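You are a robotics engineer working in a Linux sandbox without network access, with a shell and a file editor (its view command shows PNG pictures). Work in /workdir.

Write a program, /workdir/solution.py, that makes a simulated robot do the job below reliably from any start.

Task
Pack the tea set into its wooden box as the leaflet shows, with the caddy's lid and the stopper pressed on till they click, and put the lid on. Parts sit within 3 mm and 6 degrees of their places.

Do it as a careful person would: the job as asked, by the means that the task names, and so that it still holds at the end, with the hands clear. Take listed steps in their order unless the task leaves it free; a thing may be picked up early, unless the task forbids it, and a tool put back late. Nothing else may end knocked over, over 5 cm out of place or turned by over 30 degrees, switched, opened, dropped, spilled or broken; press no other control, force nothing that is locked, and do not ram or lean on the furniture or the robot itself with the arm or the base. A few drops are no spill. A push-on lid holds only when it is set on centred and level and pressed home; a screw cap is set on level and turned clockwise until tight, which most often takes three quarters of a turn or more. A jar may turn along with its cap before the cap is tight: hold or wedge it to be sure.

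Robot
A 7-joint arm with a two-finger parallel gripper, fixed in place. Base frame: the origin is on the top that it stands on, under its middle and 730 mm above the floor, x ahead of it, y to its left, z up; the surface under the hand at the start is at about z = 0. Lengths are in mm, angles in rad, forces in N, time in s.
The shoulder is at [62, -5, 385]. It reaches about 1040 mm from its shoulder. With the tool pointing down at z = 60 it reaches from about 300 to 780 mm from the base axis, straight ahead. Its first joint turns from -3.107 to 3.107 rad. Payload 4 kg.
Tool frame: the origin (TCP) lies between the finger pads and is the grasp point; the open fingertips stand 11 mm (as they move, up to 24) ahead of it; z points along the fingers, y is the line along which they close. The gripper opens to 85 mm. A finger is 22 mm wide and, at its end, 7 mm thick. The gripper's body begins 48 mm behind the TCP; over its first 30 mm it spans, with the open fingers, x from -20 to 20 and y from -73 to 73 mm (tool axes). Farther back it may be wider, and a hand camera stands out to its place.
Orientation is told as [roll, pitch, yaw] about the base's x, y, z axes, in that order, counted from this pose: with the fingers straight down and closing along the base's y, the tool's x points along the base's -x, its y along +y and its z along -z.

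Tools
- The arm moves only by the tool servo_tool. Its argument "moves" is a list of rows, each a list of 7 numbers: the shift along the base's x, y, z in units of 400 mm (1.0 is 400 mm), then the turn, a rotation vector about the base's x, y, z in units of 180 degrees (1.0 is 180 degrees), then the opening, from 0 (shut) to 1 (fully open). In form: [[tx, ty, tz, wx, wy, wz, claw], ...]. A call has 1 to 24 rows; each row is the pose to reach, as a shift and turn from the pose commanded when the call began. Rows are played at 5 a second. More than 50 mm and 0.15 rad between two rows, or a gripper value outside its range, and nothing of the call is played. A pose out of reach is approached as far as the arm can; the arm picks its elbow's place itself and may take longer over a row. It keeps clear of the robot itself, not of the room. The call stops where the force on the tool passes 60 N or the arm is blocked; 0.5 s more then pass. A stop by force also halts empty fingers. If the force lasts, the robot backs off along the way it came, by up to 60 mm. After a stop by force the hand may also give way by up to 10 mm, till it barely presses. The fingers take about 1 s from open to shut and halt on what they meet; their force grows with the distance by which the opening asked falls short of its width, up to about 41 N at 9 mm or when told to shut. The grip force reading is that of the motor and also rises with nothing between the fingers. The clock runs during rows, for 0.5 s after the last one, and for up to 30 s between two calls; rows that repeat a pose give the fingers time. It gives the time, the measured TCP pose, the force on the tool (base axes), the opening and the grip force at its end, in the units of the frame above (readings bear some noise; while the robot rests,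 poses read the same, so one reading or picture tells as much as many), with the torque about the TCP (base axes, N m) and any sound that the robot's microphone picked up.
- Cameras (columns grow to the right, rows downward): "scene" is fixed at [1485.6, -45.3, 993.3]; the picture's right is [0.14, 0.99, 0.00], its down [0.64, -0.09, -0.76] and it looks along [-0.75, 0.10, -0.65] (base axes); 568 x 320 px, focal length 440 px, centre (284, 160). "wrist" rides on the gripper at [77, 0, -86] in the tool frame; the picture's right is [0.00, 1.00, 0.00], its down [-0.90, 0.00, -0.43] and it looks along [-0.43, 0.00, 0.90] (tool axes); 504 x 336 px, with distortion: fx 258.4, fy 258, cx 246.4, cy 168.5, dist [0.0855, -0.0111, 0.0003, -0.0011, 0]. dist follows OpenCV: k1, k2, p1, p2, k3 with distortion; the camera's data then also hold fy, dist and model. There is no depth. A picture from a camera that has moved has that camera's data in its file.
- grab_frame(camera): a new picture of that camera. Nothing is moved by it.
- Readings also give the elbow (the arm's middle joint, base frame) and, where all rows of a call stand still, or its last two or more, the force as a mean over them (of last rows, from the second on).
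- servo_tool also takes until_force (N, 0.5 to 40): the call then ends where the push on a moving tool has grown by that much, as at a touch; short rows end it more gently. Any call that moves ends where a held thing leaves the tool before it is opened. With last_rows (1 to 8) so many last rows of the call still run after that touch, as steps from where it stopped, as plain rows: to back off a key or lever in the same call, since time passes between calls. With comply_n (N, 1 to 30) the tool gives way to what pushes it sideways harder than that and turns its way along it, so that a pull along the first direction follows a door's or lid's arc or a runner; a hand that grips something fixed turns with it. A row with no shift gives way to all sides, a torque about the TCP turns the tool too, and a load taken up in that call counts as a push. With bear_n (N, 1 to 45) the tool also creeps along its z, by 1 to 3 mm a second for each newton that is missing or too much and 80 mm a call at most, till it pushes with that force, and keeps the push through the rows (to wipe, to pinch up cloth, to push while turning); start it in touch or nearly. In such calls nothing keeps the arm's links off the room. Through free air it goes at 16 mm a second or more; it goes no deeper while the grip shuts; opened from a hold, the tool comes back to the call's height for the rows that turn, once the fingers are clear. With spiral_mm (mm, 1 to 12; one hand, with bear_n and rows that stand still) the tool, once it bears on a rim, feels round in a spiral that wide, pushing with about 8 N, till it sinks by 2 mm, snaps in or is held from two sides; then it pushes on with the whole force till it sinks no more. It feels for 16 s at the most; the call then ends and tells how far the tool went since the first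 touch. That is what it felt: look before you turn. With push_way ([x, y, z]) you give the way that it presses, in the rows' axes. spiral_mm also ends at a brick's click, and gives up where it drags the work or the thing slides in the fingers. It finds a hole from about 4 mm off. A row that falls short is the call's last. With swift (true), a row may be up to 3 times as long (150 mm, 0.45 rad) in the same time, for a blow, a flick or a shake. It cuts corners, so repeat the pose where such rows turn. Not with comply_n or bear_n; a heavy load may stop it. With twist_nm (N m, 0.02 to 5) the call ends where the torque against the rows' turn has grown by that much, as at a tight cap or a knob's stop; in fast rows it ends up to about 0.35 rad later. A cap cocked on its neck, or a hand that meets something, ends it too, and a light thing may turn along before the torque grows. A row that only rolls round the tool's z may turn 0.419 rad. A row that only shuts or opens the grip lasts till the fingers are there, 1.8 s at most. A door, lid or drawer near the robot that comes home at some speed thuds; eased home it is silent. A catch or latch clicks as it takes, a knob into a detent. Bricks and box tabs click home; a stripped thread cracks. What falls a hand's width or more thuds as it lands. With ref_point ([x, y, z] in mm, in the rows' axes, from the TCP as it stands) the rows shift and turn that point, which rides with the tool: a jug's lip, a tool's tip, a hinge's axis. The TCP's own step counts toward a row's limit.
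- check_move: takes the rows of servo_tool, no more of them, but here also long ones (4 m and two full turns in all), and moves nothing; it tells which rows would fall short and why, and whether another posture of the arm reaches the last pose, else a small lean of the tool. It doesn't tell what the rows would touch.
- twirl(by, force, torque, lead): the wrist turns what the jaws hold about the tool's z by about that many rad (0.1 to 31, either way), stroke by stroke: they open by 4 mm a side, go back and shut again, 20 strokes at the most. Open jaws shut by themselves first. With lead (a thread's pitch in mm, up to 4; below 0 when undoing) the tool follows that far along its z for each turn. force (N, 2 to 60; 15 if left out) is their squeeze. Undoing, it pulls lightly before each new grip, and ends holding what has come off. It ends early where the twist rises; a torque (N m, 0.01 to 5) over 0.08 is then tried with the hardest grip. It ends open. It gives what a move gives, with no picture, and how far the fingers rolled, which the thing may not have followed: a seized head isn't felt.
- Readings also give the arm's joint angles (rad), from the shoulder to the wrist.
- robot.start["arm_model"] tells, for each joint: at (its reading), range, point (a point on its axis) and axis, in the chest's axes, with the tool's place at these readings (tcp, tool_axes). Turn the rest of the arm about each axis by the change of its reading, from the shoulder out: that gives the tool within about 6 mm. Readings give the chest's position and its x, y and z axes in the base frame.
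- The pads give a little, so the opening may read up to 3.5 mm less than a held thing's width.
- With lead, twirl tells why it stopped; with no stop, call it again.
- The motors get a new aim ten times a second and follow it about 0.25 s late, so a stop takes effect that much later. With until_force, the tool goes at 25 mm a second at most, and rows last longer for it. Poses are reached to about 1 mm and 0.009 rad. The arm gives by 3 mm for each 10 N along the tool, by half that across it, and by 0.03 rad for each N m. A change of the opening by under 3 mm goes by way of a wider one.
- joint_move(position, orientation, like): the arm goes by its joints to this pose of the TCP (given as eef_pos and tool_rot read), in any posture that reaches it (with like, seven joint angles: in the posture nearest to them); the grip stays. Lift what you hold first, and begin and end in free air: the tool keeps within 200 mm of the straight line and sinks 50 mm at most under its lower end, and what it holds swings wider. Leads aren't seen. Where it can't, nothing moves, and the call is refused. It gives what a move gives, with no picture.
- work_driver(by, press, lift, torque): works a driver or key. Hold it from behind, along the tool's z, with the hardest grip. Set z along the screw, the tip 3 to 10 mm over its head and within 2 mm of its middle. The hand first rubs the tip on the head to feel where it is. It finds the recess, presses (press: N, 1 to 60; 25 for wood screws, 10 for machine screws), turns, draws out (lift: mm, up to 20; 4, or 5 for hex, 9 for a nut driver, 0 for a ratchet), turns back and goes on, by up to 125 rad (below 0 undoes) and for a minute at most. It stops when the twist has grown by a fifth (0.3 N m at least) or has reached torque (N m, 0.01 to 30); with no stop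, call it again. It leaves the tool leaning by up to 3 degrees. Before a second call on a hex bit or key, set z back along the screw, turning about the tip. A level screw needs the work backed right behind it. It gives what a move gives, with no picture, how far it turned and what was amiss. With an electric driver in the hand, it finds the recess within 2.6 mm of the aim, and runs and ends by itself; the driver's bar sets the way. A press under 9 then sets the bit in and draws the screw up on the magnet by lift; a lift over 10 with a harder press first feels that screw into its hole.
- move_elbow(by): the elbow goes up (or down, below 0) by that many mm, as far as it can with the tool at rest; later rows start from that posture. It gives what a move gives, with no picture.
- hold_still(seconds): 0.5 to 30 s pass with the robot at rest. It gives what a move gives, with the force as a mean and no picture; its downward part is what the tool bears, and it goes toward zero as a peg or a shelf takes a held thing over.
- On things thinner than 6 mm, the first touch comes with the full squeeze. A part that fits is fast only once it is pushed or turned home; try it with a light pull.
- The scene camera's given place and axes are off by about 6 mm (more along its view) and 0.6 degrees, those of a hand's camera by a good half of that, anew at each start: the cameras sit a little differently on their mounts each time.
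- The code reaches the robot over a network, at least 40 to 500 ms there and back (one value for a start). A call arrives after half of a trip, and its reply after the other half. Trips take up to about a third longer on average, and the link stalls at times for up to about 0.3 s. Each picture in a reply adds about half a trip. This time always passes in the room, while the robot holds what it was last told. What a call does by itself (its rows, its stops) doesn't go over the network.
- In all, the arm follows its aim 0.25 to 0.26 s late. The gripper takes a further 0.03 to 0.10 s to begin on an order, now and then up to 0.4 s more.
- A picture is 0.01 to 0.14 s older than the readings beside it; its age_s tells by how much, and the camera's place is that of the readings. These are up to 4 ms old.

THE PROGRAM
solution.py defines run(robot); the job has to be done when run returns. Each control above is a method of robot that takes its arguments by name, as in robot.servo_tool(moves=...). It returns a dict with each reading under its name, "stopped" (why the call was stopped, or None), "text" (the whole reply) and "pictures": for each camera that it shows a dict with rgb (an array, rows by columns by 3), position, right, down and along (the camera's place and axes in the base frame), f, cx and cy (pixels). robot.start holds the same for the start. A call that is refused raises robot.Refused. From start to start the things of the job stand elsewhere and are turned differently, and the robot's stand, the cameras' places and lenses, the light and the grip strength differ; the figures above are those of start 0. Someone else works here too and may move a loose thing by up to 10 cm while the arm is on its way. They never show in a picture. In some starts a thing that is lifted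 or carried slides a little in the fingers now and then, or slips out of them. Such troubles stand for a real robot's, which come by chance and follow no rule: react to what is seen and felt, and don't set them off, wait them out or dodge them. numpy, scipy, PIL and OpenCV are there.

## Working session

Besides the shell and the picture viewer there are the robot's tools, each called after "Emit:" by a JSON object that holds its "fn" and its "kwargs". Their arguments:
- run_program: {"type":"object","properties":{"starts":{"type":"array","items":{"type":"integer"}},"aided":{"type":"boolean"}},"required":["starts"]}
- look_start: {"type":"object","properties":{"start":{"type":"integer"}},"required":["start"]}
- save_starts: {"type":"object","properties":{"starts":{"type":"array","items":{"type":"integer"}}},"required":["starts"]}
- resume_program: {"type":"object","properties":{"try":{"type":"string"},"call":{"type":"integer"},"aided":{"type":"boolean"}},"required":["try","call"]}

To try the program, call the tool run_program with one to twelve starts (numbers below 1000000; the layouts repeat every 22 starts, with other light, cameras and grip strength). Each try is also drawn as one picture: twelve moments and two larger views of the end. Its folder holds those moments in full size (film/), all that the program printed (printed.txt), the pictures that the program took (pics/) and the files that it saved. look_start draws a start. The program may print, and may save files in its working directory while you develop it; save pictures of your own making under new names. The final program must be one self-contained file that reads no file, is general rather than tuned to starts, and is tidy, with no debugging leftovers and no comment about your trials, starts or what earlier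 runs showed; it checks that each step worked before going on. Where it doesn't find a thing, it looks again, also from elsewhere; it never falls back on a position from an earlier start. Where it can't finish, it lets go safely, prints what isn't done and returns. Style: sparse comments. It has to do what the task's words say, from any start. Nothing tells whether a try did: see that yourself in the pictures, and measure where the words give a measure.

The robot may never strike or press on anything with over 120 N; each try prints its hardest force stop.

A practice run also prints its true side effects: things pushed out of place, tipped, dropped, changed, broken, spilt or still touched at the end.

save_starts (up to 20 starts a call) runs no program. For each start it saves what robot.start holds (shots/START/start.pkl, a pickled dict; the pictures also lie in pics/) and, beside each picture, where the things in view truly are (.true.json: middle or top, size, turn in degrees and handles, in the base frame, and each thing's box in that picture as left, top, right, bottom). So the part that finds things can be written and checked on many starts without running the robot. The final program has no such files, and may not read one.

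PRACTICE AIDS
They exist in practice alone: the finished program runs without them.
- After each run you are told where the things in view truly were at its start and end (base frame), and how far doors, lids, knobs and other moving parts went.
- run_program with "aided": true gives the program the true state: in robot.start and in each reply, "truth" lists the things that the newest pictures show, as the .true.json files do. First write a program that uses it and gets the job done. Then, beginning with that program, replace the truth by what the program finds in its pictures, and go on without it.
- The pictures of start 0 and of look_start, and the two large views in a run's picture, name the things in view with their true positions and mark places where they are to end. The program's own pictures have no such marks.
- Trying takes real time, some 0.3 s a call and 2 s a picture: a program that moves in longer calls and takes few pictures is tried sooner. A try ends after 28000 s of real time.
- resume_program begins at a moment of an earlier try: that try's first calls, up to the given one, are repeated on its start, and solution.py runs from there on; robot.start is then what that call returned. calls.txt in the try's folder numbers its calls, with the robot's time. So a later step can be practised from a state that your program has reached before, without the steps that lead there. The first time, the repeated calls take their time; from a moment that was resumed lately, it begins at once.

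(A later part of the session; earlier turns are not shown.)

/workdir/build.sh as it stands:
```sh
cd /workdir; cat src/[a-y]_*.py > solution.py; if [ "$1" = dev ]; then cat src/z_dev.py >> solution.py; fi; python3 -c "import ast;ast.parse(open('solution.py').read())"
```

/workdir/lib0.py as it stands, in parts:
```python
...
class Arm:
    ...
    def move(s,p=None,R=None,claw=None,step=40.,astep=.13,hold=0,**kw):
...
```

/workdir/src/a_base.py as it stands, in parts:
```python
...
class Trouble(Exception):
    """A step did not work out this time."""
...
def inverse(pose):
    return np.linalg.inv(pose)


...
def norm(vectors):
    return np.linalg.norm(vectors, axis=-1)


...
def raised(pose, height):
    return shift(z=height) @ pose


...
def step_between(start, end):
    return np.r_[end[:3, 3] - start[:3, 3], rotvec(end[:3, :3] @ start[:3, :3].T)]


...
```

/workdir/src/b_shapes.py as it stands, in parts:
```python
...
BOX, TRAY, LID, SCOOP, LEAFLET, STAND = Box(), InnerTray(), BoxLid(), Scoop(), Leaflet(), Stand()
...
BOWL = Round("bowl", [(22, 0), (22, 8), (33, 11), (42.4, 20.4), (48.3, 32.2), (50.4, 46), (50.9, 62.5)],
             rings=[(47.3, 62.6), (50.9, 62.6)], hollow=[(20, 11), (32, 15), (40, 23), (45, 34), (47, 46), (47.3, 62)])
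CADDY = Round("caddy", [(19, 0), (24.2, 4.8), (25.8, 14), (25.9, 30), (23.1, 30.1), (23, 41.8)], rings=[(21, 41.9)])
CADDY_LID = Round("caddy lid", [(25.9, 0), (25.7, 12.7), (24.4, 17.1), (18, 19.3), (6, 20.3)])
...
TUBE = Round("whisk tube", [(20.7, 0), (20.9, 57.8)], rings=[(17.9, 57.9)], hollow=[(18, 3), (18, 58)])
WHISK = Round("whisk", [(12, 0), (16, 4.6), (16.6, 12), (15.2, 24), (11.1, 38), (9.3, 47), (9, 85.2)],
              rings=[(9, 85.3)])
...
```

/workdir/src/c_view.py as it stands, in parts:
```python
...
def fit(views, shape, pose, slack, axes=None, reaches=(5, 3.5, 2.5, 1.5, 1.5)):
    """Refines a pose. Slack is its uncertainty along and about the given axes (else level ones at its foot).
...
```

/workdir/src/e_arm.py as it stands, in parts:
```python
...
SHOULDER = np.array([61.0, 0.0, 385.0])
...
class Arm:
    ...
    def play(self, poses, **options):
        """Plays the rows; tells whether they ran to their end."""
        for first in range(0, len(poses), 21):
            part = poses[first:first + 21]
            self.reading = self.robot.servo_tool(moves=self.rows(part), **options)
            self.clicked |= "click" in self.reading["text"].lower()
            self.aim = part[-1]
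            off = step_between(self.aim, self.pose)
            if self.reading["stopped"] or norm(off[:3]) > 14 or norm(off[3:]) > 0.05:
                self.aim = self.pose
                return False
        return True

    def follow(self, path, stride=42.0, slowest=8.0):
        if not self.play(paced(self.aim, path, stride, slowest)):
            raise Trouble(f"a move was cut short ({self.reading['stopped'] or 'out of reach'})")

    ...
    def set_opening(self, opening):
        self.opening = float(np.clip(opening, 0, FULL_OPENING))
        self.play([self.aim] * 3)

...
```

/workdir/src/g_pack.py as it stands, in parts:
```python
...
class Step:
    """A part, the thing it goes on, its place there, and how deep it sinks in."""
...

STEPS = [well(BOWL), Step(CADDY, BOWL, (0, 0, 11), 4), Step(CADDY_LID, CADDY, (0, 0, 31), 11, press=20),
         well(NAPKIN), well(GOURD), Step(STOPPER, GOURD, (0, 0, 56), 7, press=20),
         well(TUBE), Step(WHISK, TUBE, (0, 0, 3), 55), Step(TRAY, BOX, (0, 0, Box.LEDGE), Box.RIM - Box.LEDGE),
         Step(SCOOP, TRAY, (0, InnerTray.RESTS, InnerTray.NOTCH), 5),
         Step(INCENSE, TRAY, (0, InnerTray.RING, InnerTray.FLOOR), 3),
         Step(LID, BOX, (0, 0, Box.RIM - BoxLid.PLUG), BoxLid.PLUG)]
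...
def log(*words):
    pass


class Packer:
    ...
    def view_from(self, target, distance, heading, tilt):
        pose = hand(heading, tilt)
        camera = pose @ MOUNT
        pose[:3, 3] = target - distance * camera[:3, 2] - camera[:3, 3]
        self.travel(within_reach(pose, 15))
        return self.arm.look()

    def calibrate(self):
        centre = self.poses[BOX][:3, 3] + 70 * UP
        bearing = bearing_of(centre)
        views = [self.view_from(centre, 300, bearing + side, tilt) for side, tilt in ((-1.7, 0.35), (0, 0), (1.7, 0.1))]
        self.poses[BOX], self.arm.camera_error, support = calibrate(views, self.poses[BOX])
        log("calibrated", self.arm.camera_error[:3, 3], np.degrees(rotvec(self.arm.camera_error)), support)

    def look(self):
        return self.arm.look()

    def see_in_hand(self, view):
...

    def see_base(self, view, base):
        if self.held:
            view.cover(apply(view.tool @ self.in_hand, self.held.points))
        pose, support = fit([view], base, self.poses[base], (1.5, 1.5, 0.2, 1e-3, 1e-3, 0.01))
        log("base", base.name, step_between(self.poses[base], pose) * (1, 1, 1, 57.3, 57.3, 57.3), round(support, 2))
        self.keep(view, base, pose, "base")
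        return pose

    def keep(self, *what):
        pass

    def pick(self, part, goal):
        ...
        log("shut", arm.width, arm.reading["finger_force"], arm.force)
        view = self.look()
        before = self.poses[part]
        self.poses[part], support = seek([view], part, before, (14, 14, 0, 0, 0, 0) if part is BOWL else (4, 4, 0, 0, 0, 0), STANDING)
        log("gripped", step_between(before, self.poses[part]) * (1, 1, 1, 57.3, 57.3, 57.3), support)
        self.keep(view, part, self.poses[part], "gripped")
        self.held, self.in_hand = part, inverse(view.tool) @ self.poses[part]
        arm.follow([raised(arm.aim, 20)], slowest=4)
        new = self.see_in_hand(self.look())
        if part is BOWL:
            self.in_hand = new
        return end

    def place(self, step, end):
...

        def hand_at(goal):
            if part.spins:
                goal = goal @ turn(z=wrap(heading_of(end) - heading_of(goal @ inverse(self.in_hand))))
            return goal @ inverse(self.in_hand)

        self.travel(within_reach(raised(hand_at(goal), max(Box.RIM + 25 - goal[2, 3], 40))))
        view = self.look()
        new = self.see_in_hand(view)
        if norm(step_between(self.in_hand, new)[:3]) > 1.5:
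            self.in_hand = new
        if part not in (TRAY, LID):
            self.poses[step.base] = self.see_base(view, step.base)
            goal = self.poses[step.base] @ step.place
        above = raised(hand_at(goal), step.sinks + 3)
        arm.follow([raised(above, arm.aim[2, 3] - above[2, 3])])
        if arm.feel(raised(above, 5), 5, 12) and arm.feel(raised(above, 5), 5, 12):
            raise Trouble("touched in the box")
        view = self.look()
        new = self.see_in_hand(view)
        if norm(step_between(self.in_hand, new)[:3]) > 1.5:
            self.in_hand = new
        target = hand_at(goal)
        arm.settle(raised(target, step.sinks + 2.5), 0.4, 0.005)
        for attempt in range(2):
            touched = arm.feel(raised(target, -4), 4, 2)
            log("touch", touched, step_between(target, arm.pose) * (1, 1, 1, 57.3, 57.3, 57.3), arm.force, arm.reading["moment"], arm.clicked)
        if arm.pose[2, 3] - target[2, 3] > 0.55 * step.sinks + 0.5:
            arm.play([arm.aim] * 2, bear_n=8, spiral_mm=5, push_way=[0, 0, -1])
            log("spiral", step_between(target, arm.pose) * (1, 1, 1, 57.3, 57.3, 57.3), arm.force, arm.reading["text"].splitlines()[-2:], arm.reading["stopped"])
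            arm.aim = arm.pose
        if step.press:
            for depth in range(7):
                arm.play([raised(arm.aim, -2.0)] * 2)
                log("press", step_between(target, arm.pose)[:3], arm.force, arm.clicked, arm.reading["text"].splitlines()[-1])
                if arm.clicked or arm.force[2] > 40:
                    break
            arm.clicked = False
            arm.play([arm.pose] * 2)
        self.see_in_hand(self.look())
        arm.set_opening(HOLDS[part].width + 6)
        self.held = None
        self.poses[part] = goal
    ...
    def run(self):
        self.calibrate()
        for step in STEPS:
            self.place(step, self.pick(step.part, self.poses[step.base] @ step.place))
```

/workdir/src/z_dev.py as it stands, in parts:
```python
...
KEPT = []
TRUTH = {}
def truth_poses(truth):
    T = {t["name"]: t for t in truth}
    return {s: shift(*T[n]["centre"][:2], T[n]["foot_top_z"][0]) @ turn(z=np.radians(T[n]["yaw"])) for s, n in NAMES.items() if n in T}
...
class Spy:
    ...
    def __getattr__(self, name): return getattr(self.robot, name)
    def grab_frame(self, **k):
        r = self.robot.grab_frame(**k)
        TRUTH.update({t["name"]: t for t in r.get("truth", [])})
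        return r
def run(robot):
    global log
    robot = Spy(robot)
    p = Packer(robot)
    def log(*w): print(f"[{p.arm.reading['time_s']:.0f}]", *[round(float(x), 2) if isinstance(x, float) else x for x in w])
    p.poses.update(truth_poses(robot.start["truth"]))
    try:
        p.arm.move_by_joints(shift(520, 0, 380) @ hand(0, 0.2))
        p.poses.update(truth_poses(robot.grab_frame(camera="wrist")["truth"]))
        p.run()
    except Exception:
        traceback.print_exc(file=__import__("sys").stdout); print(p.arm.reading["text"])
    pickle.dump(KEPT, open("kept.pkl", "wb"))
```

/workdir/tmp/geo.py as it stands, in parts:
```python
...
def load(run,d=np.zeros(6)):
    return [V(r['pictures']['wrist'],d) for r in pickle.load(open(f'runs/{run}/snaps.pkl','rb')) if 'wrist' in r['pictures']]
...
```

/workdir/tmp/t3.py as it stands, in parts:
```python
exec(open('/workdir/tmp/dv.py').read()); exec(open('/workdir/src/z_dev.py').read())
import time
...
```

View /workdir/tmp/m.png

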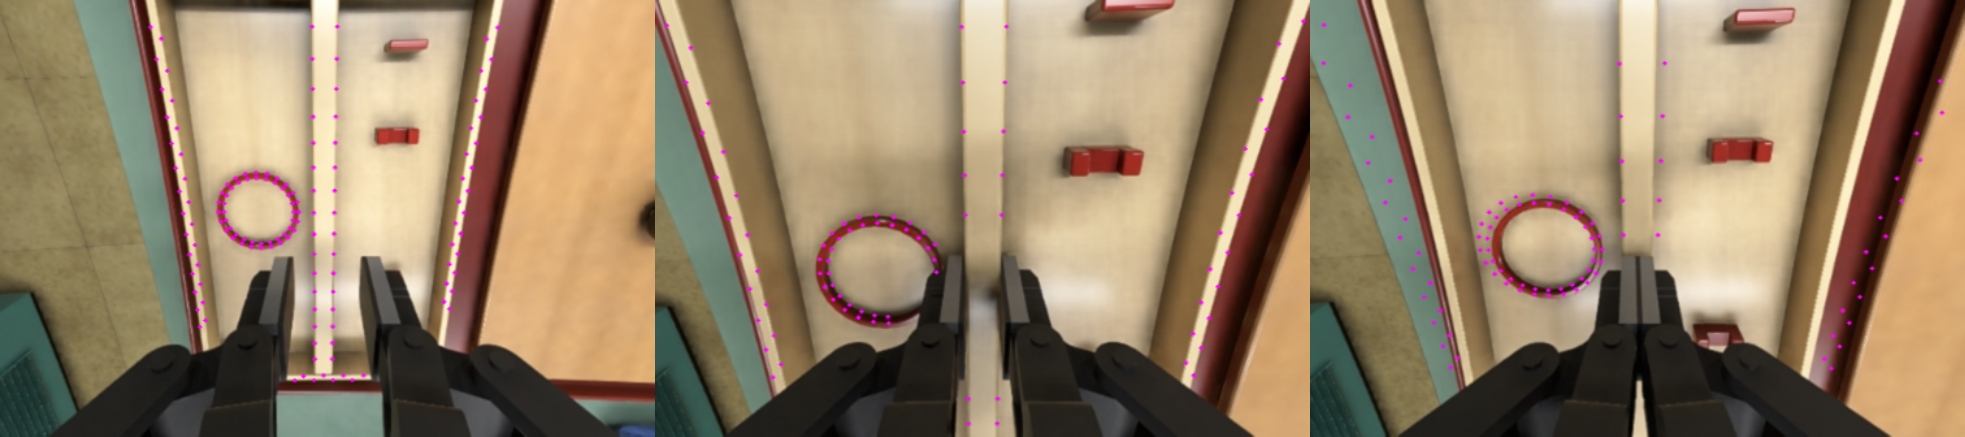

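```bash
cd /workdir
python3 - <<'E'
import pickle,glob,numpy as np
for s in range(22):
    d=pickle.load(open(f'/workdir/shots/{s}/start.pkl','rb')); print(s,d['eef_pos'],np.round(d['tool_rot'],2),np.round(d['joint angles'],1),d['chest position'])
E
python3 - <<'E'
s=open('/workdir/src/g_pack.py').read()
s=s.replace('''    def calibrate(self):''','''    def survey(self):
        views = []
        for out, tilt, bearings in ((380, 0.3, np.arange(-90, 111, 40)), (720, 0.7, np.arange(70, -71, -35))):
            for bearing in np.radians(bearings):
                target = (SHOULDER + out * np.array([np.cos(bearing), np.sin(bearing), 0])) * (1, 1, 0)
                views.append(self.view_from(target, 440, bearing, tilt))
                self.keep(views[-1], BOX, np.eye(4), "survey")
        return views

    def calibrate(self):''')
s=s.replace('''        self.poses[BOX], self.arm.camera_error, support = calibrate(views, self.poses[BOX])
''','''        self.poses[BOX], self.arm.camera_error, support = calibrate(views, self.poses[BOX])
        for view in views:
            self.keep(view, BOX, self.poses[BOX], "calibration")
''')
s=s.replace('''        new = self.see_in_hand(view)
        if norm(step_between(self.in_hand, new)[:3]) > 1.5:
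            self.in_hand = new
''','''        self.watch(view)
''')
s=s.replace('''        new = self.see_in_hand(self.look())
        if part is BOWL:
            self.in_hand = new
''','''        self.reference = None
        self.watch(view)
        view = self.look()
        log("lifted", arm.width, arm.force)
        if arm.width < hold.width - 3.5:
            raise Trouble("slipped")
        self.watch(view)
        if part is BOWL:
            self.in_hand = self.see_in_hand(view)
''')
s=s.replace("        self.see_in_hand(self.look())\n","        self.watch(self.look())\n")
s=s.replace('''    def see_base(self''','''    def watch(self, view):
        part = self.held
        pose, support = fit([view], part, view.tool @ self.in_hand, (3, 1, 2, 1e-3, 1e-3, 1e-3), view.tool)
        new = inverse(view.tool) @ pose
        if self.reference is None:
            self.reference = new
        log("watch", part.name, step_between(self.reference, new)[:3], round(support, 2), self.arm.width)
        self.keep(view, part, view.tool @ self.in_hand, "hand")

    def see_base(self''')
s=s.replace("Step(CADDY, BOWL, (0, 0, 11), 4), Step(CADDY_LID, CADDY, (0, 0, 31), 11, press=20)","Step(CADDY, BOWL, (0, 0, 13), 4), Step(CADDY_LID, CADDY, (0, 0, 34), 8, press=20)")
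s=s.replace("(0, 0, 56), 7,","(0, 0, 55), 8,").replace("Step(WHISK, TUBE, (0, 0, 3), 55)","Step(WHISK, TUBE, (0, 0, 4), 54)")
s=s.replace(''', arm.clicked, arm.reading["text"].splitlines()[-1])''',''', arm.clicked)''').replace('''arm.reading["text"].splitlines()[-2:], ''','')
s=s.replace('''        for step in STEPS:
            self.place(step, self.pick(step.part, self.poses[step.base] @ step.place))
''','''        for step in STEPS:
            for attempt in range(3):
                try:
                    end = self.pick(step.part, self.poses[step.base] @ step.place)
                    break
                except Trouble as trouble:
                    log("TROUBLE", trouble)
                    self.held = None
                    self.arm.set_opening(self.arm.width + 15)
                    self.arm.follow([raised(self.arm.aim, 50)])
            self.place(step, end)
''')
open('/workdir/src/g_pack.py','w').write(s)
s=open('/workdir/src/e_arm.py').read()
s=s.replace('''self.clicked |= "click" in self.reading["text"].lower()''','''self.clicked |= any(word in str(self.reading.get("heard")) for word in ("click", "snap"))''')
open('/workdir/src/e_arm.py','w').write(s)
s=open('/workdir/src/z_dev.py').read()
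s=s.replace('''    def grab_frame(''','''    def servo_tool(self, **k):
        r = self.robot.servo_tool(**k)
        if "heard" in r["text"]: print("      HEARD", r.get("heard"), [l for l in r["text"].splitlines() if "heard" in l], r["time_s"])
        return r
    def grab_frame(''')
s=s.replace("        p.run()\n","        p.survey(); p.poses.update(truth_poses(TRUTH.values()))\n        STEPS[:] = STEPS[8:]\n        p.run()\n")
s=s.replace('''    pickle.dump(KEPT''','''    for k in KEPT: k["pic"] = dict(k["pic"])
    pickle.dump(KEPT''')
open('/workdir/src/z_dev.py','w').write(s)
E
sh build.sh dev
```

```text
0 [545.6, -49.0, 341.7] [0. 0. 0.] [ 0.4  0.6  0.8  1.5 -0.4  1.3 -2.7] [0.3, -0.1, 384.8]
1 [461.6, 241.9, 353.4] [0. 0. 0.] [ 0.2  0.5 -0.5  1.5  0.2  1.2  2.4] [0.1, 0.0, 384.8]
2 [485.2, 202.4, 339.1] [ 0. -0.  0.] [ 0.   0.5 -0.6  1.5  0.3  1.2  2.4] [0.2, -0.0, 384.7]
3 [513.3, 178.6, 304.4] [0. 0. 0.] [-0.1  0.6 -0.7  1.5  0.4  1.2  2.4] [-0.2, 0.1, 384.6]
4 [439.6, 126.4, 336.0] [0. 0. 0.] [-0.3  0.4 -0.8  1.7  0.3  1.2  2.5] [-0.1, -0.0, 384.9]
5 [426.4, 134.9, 283.9] [0. 0. 0.] [-0.2  0.5 -0.8  1.9  0.4  1.   2.4] [-0.0, 0.0, 384.8]
6 [487.7, 239.9, 384.7] [0. 0. 0.] [ 0.2  0.5 -0.5  1.3  0.2  1.4  2.4] [-0.1, -0.1, 384.9]
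7 [188.9, 419.4, 363.0] [0. 0. 0.] [ 1.2  0.4 -0.1  1.6  0.   1.2  1.8] [-0.1, -0.2, 384.7]
8 [452.0, 85.8, 386.8] [ 0. -0.  0.] [-0.6  0.6 -1.4  1.6  0.6  1.4  2.3] [-0.1, 0.1, 384.8]
9 [196.3, 506.9, 280.7] [0. 0. 0.] [ 1.2  0.6 -0.2  1.4  0.1  1.1  1.7] [0.0, 0.0, 384.7]
10 [278.7, -398.4, 282.5] [0. 0. 0.] [-1.   0.5  0.   1.7 -0.   1.  -2.1] [-0.1, -0.0, 384.7]
11 [476.0, 206.4, 282.4] [0. 0. 0.] [ 0.1  0.6 -0.6  1.6  0.4  1.1  2.4] [-0.1, -0.0, 384.8]
12 [521.5, 152.5, 335.5] [0. 0. 0.] [-0.2  0.6 -0.8  1.4  0.4  1.3  2.5] [0.0, -0.2, 385.0]
13 [516.4, -170.2, 375.0] [ 0. -0.  0.] [ 0.1  0.5  0.8  1.4 -0.4  1.4 -2.4] [-0.3, 0.0, 384.9]
14 [524.3, -21.7, 308.0] [0. 0. 0.] [-0.7  0.8 -1.3  1.6  0.8  1.4  2.5] [-0.2, -0.0, 384.8]
15 [460.0, 7.2, 384.6] [ 0. -0. -0.] [ 2.2 -0.7  1.5  1.7  0.7  1.5  2.4] [-0.0, -0.2, 384.7]
16 [322.6, 437.4, 314.1] [-0.  0.  0.] [ 0.9  0.6 -0.1  1.4  0.1  1.2  2. ] [0.2, 0.2, 384.8]
17 [515.8, -171.7, 347.4] [0. 0. 0.] [ 0.1  0.5  0.7  1.5 -0.4  1.3 -2.5] [-0.1, -0.0, 384.8]
18 [265.3, 474.2, 315.4] [0. 0. 0.] [ 1.2  0.6  0.1  1.4 -0.   1.2  2. ] [0.0, 0.0, 384.8]
19 [392.4, 157.6, 385.2] [0. 0. 0.] [-0.2  0.3 -0.8  1.7  0.2  1.2  2.5] [0.1, -0.0, 384.7]
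20 [255.8, 410.8, 308.2] [0. 0. 0.] [ 1.1  0.4 -0.1  1.6  0.   1.1  2. ] [0.0, 0.2, 384.8]
21 [457.3, 293.7, 376.1] [0. 0. 0.] [ 0.5  0.5 -0.3  1.3  0.1  1.3  2.4] [-0.1, -0.1, 384.8]
```

Emit:
{"fn": "run_program", "kwargs": {"starts": [2,5,7,8], "aided": true}}

```text
start 2: the program ran to its end; ended at 27 s after 20 calls; force stops 0; side effects: none; picture: runs/014_start2/film.png
truly, at the start (base frame, mm): wooden tea set box middle [350.0, 149.0, 67.0], turned 138.0 degrees; black lacquer caddy middle [475.0, 232.0, 21.0], turned -83.0 degrees; blue and white napkin tube middle [880.0, -22.0, 26.0], turned 62.0 degrees; pale inner tray middle [266.0, 505.0, 17.0], turned 132.0 degrees; green sweets gourd middle [530.0, 289.0, 32.0], turned 38.0 degrees; brown whisk tube middle [714.0, 93.0, 33.0], turned 44.0 degrees; travel tea bowl middle [663.0, -87.0, 35.0], turned 171.0 degrees; small bamboo whisk middle [658.0, 64.0, 47.0], turned -18.0 degrees; bamboo tea scoop middle [539.0, -91.0, 17.0], turned 135.0 degrees; wooden box lid middle [125.0, 380.0, 21.0], turned 132.0 degrees; yellow incense case middle [604.0, 13.0, 13.0], turned -48.0 degrees; black caddy lid middle [537.0, -16.0, 14.0], turned -53.0 degrees; straw stopper middle [450.0, -21.0, 17.0], turned -171.0 degrees; red utensil tray middle [631.0, 2.0, 7.0], turned 135.0 degrees
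truly, at the end (base frame, mm): wooden tea set box middle [350.0, 149.0, 67.0], turned 138.0 degrees; black lacquer caddy middle [475.0, 232.0, 21.0], turned -83.0 degrees; blue and white napkin tube middle [880.0, -22.0, 26.0], turned 62.0 degrees; pale inner tray middle [266.0, 505.0, 17.0], turned 132.0 degrees; green sweets gourd middle [530.0, 289.0, 32.0], turned 38.0 degrees; brown whisk tube middle [714.0, 93.0, 33.0], turned 44.0 degrees; travel tea bowl middle [663.0, -87.0, 35.0], turned 171.0 degrees; small bamboo whisk middle [658.0, 64.0, 47.0], turned -18.0 degrees; bamboo tea scoop middle [539.0, -91.0, 17.0], turned 135.0 degrees; wooden box lid middle [125.0, 380.0, 21.0], turned 132.0 degrees; yellow incense case middle [604.0, 13.0, 13.0], turned -48.0 degrees; black caddy lid middle [537.0, -16.0, 14.0], turned -53.0 degrees; straw stopper middle [450.0, -21.0, 17.0], turned -171.0 degrees; red lid tray middle [191.0, 438.0, 7.0], turned 132.0 degrees
[27] by joints
Traceback (most recent call last):
  File "solution.py", line 1145, in run
    p.survey(); p.poses.update(truth_poses(TRUTH.values()))
    ~~~~~~~~^^
  File "solution.py", line 950, in survey
    views.append(self.view_from(target, 440, bearing, tilt))
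                 ~~~~~~~~~~~~~~^^^^^^^^^^^^^^^^^^^^^^^^^^^^
  File "solution.py", line 942, in view_from
    self.travel(within_reach(pose, 15))
    ~~~~~~~~~~~^^^^^^^^^^^^^^^^^^^^^^^^
  File "solution.py", line 935, in travel
    raise Trouble("no way to get there")
<run_path>.Trouble: no way to get there
time_s: 26.8
eef_pos: [196.3, 370.9, 400.5]
tool_rot: [0.0, 0.302, -1.918]
contact_force: [0.9, 0.8, 0.6]
moment: [-0.04, 0.02, -0.02]
gripper_width: 85.3
finger_force: 0.2
joint angles: [0.635, 0.044, -0.597, 1.89, 0.033, 0.913, -0.021]
elbow: [75.4, 2.5, 807.5]
joints allow a turn about the tool's z of: [2.967, -4.363]
chest position: [0.2, -0.0, 384.7]
chest axes: [[1.0, 0.0, 0.0], [0.0, 1.0, 0.0], [0.0, 0.0, 1.0]]

start 5: the program ran to its end; ended at 27 s after 20 calls; force stops 0; side effects: none; picture: runs/014_start5/film.png
truly, at the start (base frame, mm): wooden tea set box middle [452.0, 109.0, 67.0], turned 142.0 degrees; black lacquer caddy middle [648.0, -80.0, 25.0], turned 135.0 degrees; blue and white napkin tube middle [648.0, 120.0, 26.0], turned -137.0 degrees; pale inner tray middle [330.0, 438.0, 17.0], turned 137.0 degrees; green sweets gourd middle [580.0, 227.0, 32.0], turned -52.0 degrees; brown whisk tube middle [690.0, 179.0, 29.0], turned 12.0 degrees; travel tea bowl middle [726.0, -136.0, 35.0], turned 135.0 degrees; small bamboo whisk middle [834.0, -181.0, 43.0], turned -155.0 degrees; bamboo tea scoop middle [610.0, -162.0, 17.0], turned 135.0 degrees; wooden box lid middle [203.0, 300.0, 21.0], turned 137.0 degrees; yellow incense case middle [673.0, 8.0, 13.0], turned 135.0 degrees; black caddy lid middle [583.0, -45.0, 14.0], turned 149.0 degrees; straw stopper middle [871.0, 45.0, 13.0], turned -98.0 degrees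; red lid tray middle [262.0, 365.0, 7.0], turned 137.0 degrees; tea set leaflet middle [370.0, -223.0, 133.0], turned 139.0 degrees; red utensil tray middle [701.0, -69.0, 7.0], turned 135.0 degrees
truly, at the end (base frame, mm): wooden tea set box middle [452.0, 109.0, 67.0], turned 142.0 degrees; black lacquer caddy middle [648.0, -80.0, 25.0], turned 135.0 degrees; blue and white napkin tube middle [648.0, 120.0, 26.0], turned -137.0 degrees; pale inner tray middle [330.0, 438.0, 17.0], turned 137.0 degrees; green sweets gourd middle [580.0, 227.0, 32.0], turned -52.0 degrees; brown whisk tube middle [690.0, 179.0, 29.0], turned 12.0 degrees; travel tea bowl middle [726.0, -136.0, 35.0], turned 135.0 degrees; small bamboo whisk middle [834.0, -181.0, 43.0], turned -155.0 degrees; bamboo tea scoop middle [610.0, -162.0, 17.0], turned 135.0 degrees; wooden box lid middle [203.0, 300.0, 21.0], turned 137.0 degrees; yellow incense case middle [673.0, 8.0, 13.0], turned 135.0 degrees; black caddy lid middle [583.0, -45.0, 14.0], turned 149.0 degrees; red lid tray middle [262.0, 365.0, 7.0], turned 137.0 degrees
[26] by joints
Traceback (most recent call last):
  File "solution.py", line 1145, in run
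    p.survey(); p.poses.update(truth_poses(TRUTH.values()))
    ~~~~~~~~^^
  File "solution.py", line 950, in survey
    views.append(self.view_from(target, 440, bearing, tilt))
                 ~~~~~~~~~~~~~~^^^^^^^^^^^^^^^^^^^^^^^^^^^^
  File "solution.py", line 942, in view_from
    self.travel(within_reach(pose, 15))
    ~~~~~~~~~~~^^^^^^^^^^^^^^^^^^^^^^^^
  File "solution.py", line 935, in travel
    raise Trouble("no way to get there")
<run_path>.Trouble: no way to get there
time_s: 26.4
eef_pos: [196.0, 372.0, 399.0]
tool_rot: [-0.004, 0.297, -1.921]
contact_force: [-0.5, 0.3, 0.0]
moment: [0.01, -0.02, 0.01]
gripper_width: 85.3
finger_force: 0.0
joint angles: [0.623, 0.052, -0.614, 1.887, 0.038, 0.916, -0.031]
elbow: [80.7, 7.9, 805.2]
joints allow a turn about the tool's z of: [2.967, -3.142]
chest position: [-0.0, 0.0, 384.8]
chest axes: [[1.0, 0.0, 0.0], [0.0, 1.0, 0.0], [0.0, 0.0, 1.0]]

start 7: the program ran to its end; ended at 32 s after 20 calls; force stops 0; side effects: none; picture: runs/014_start7/film.png
truly, at the start (base frame, mm): wooden tea set box middle [401.0, 119.0, 67.0], turned 134.0 degrees; black lacquer caddy middle [833.0, -145.0, 21.0], turned -114.0 degrees; blue and white napkin tube middle [596.0, 197.0, 26.0], turned 71.0 degrees; pale inner tray middle [296.0, 463.0, 17.0], turned 131.0 degrees; green sweets gourd middle [769.0, 52.0, 36.0], turned 5.0 degrees; brown whisk tube middle [646.0, 92.0, 33.0], turned -156.0 degrees; travel tea bowl middle [691.0, -101.0, 35.0], turned 135.0 degrees; small bamboo whisk middle [486.0, 373.0, 43.0], turned 94.0 degrees; bamboo tea scoop middle [575.0, -126.0, 17.0], turned 135.0 degrees; wooden box lid middle [155.0, 339.0, 21.0], turned 131.0 degrees; yellow incense case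 middle [543.0, 163.0, 9.0], turned 158.0 degrees; black caddy lid middle [564.0, 5.0, 14.0], turned 135.0 degrees; straw stopper middle [510.0, 273.0, 13.0], turned -45.0 degrees; red lid tray middle [221.0, 397.0, 7.0], turned 131.0 degrees
truly, at the end (base frame, mm): wooden tea set box middle [401.0, 119.0, 67.0], turned 134.0 degrees; black lacquer caddy middle [833.0, -145.0, 21.0], turned -114.0 degrees; blue and white napkin tube middle [596.0, 197.0, 26.0], turned 71.0 degrees; pale inner tray middle [296.0, 463.0, 17.0], turned 131.0 degrees; green sweets gourd middle [769.0, 52.0, 36.0], turned 5.0 degrees; brown whisk tube middle [646.0, 92.0, 33.0], turned -156.0 degrees; travel tea bowl middle [691.0, -101.0, 35.0], turned 135.0 degrees; small bamboo whisk middle [486.0, 373.0, 43.0], turned 94.0 degrees; bamboo tea scoop middle [575.0, -126.0, 17.0], turned 135.0 degrees; wooden box lid middle [155.0, 339.0, 21.0], turned 131.0 degrees; yellow incense case middle [543.0, 163.0, 9.0], turned 158.0 degrees; black caddy lid middle [564.0, 5.0, 14.0], turned 135.0 degrees; straw stopper middle [510.0, 273.0, 13.0], turned -45.0 degrees; red lid tray middle [221.0, 397.0, 7.0], turned 131.0 degrees
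[31] by joints
Traceback (most recent call last):
  File "solution.py", line 1145, in run
    p.survey(); p.poses.update(truth_poses(TRUTH.values()))
    ~~~~~~~~^^
  File "solution.py", line 950, in survey
    views.append(self.view_from(target, 440, bearing, tilt))
                 ~~~~~~~~~~~~~~^^^^^^^^^^^^^^^^^^^^^^^^^^^^
  File "solution.py", line 942, in view_from
    self.travel(within_reach(pose, 15))
    ~~~~~~~~~~~^^^^^^^^^^^^^^^^^^^^^^^^
  File "solution.py", line 935, in travel
    raise Trouble("no way to get there")
<run_path>.Trouble: no way to get there
time_s: 30.6
eef_pos: [194.7, 371.4, 400.0]
tool_rot: [0.002, 0.309, -1.915]
contact_force: [0.0, -0.2, 0.4]
moment: [-0.04, 0.01, 0.0]
gripper_width: 85.4
finger_force: 0.1
joint angles: [0.632, 0.038, -0.602, 1.899, 0.031, 0.902, -0.017]
elbow: [76.0, 2.9, 807.4]
joints allow a turn about the tool's z of: [2.967, -4.363]
chest position: [-0.1, -0.2, 384.7]
chest axes: [[1.0, 0.0, 0.0], [0.0, 1.0, 0.0], [0.0, 0.0, 1.0]]

start 8: the program ran to its end; ended at 34 s after 20 calls; force stops 0; side effects: none; picture: runs/014_start8/film.png
truly, at the start (base frame, mm): wooden tea set box middle [332.0, 181.0, 67.0], turned 133.0 degrees; black lacquer caddy middle [648.0, 185.0, 25.0], turned -7.0 degrees; blue and white napkin tube middle [762.0, 84.0, 30.0], turned 173.0 degrees; pale inner tray middle [241.0, 535.0, 17.0], turned 135.0 degrees; green sweets gourd middle [437.0, 339.0, 32.0], turned -130.0 degrees; brown whisk tube middle [632.0, -25.0, 33.0], turned 3.0 degrees; travel tea bowl middle [791.0, -91.0, 31.0], turned -17.0 degrees; small bamboo whisk middle [529.0, 329.0, 43.0], turned -17.0 degrees; bamboo tea scoop middle [504.0, -55.0, 17.0], turned 135.0 degrees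; wooden box lid middle [109.0, 402.0, 21.0], turned 135.0 degrees; yellow incense case middle [582.0, 105.0, 13.0], turned 75.0 degrees; black caddy lid middle [547.0, 21.0, 14.0], turned 111.0 degrees; straw stopper middle [460.0, 422.0, 13.0], turned 155.0 degrees; red utensil tray middle [595.0, 37.0, 7.0], turned 135.0 degrees; tea set leaflet middle [331.0, -201.0, 133.0], turned 135.0 degrees
truly, at the end (base frame, mm): wooden tea set box middle [332.0, 181.0, 67.0], turned 133.0 degrees; black lacquer caddy middle [648.0, 185.0, 25.0], turned -7.0 degrees; blue and white napkin tube middle [762.0, 84.0, 30.0], turned 173.0 degrees; pale inner tray middle [241.0, 535.0, 17.0], turned 135.0 degrees; green sweets gourd middle [437.0, 339.0, 32.0], turned -130.0 degrees; brown whisk tube middle [632.0, -25.0, 33.0], turned 3.0 degrees; travel tea bowl middle [791.0, -91.0, 31.0], turned -17.0 degrees; small bamboo whisk middle [529.0, 329.0, 43.0], turned -17.0 degrees; bamboo tea scoop middle [504.0, -55.0, 17.0], turned 135.0 degrees; wooden box lid middle [109.0, 402.0, 21.0], turned 135.0 degrees; yellow incense case middle [582.0, 105.0, 13.0], turned 75.0 degrees; black caddy lid middle [547.0, 21.0, 14.0], turned 111.0 degrees; straw stopper middle [460.0, 422.0, 13.0], turned 155.0 degrees; red lid tray middle [171.0, 464.0, 7.0], turned 135.0 degrees
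[33] by joints
Traceback (most recent call last):
  File "solution.py", line 1145, in run
    p.survey(); p.poses.update(truth_poses(TRUTH.values()))
    ~~~~~~~~^^
  File "solution.py", line 950, in survey
    views.append(self.view_from(target, 440, bearing, tilt))
                 ~~~~~~~~~~~~~~^^^^^^^^^^^^^^^^^^^^^^^^^^^^
  File "solution.py", line 942, in view_from
    self.travel(within_reach(pose, 15))
    ~~~~~~~~~~~^^^^^^^^^^^^^^^^^^^^^^^^
  File "solution.py", line 935, in travel
    raise Trouble("no way to get there")
<run_path>.Trouble: no way to get there
time_s: 33.1
eef_pos: [196.1, 372.3, 399.3]
tool_rot: [0.0, 0.303, -1.925]
contact_force: [0.2, 0.3, 0.1]
moment: [0.01, -0.02, -0.01]
gripper_width: 85.0
finger_force: 0.1
joint angles: [0.637, 0.047, -0.6, 1.894, 0.04, 0.906, -0.035]
elbow: [78.4, 4.1, 804.0]
joints allow a turn about the tool's z of: [2.967, -3.142]
chest position: [-0.1, 0.1, 384.8]
chest axes: [[1.0, 0.0, 0.0], [0.0, 1.0, 0.0], [0.0, 0.0, 1.0]]
```

```bash
cd /workdir && sed -i 's/np.arange(-90, 111, 40)/np.arange(-80, 81, 40)/' src/g_pack.py && sh build.sh dev
```

```text
(no output)
```

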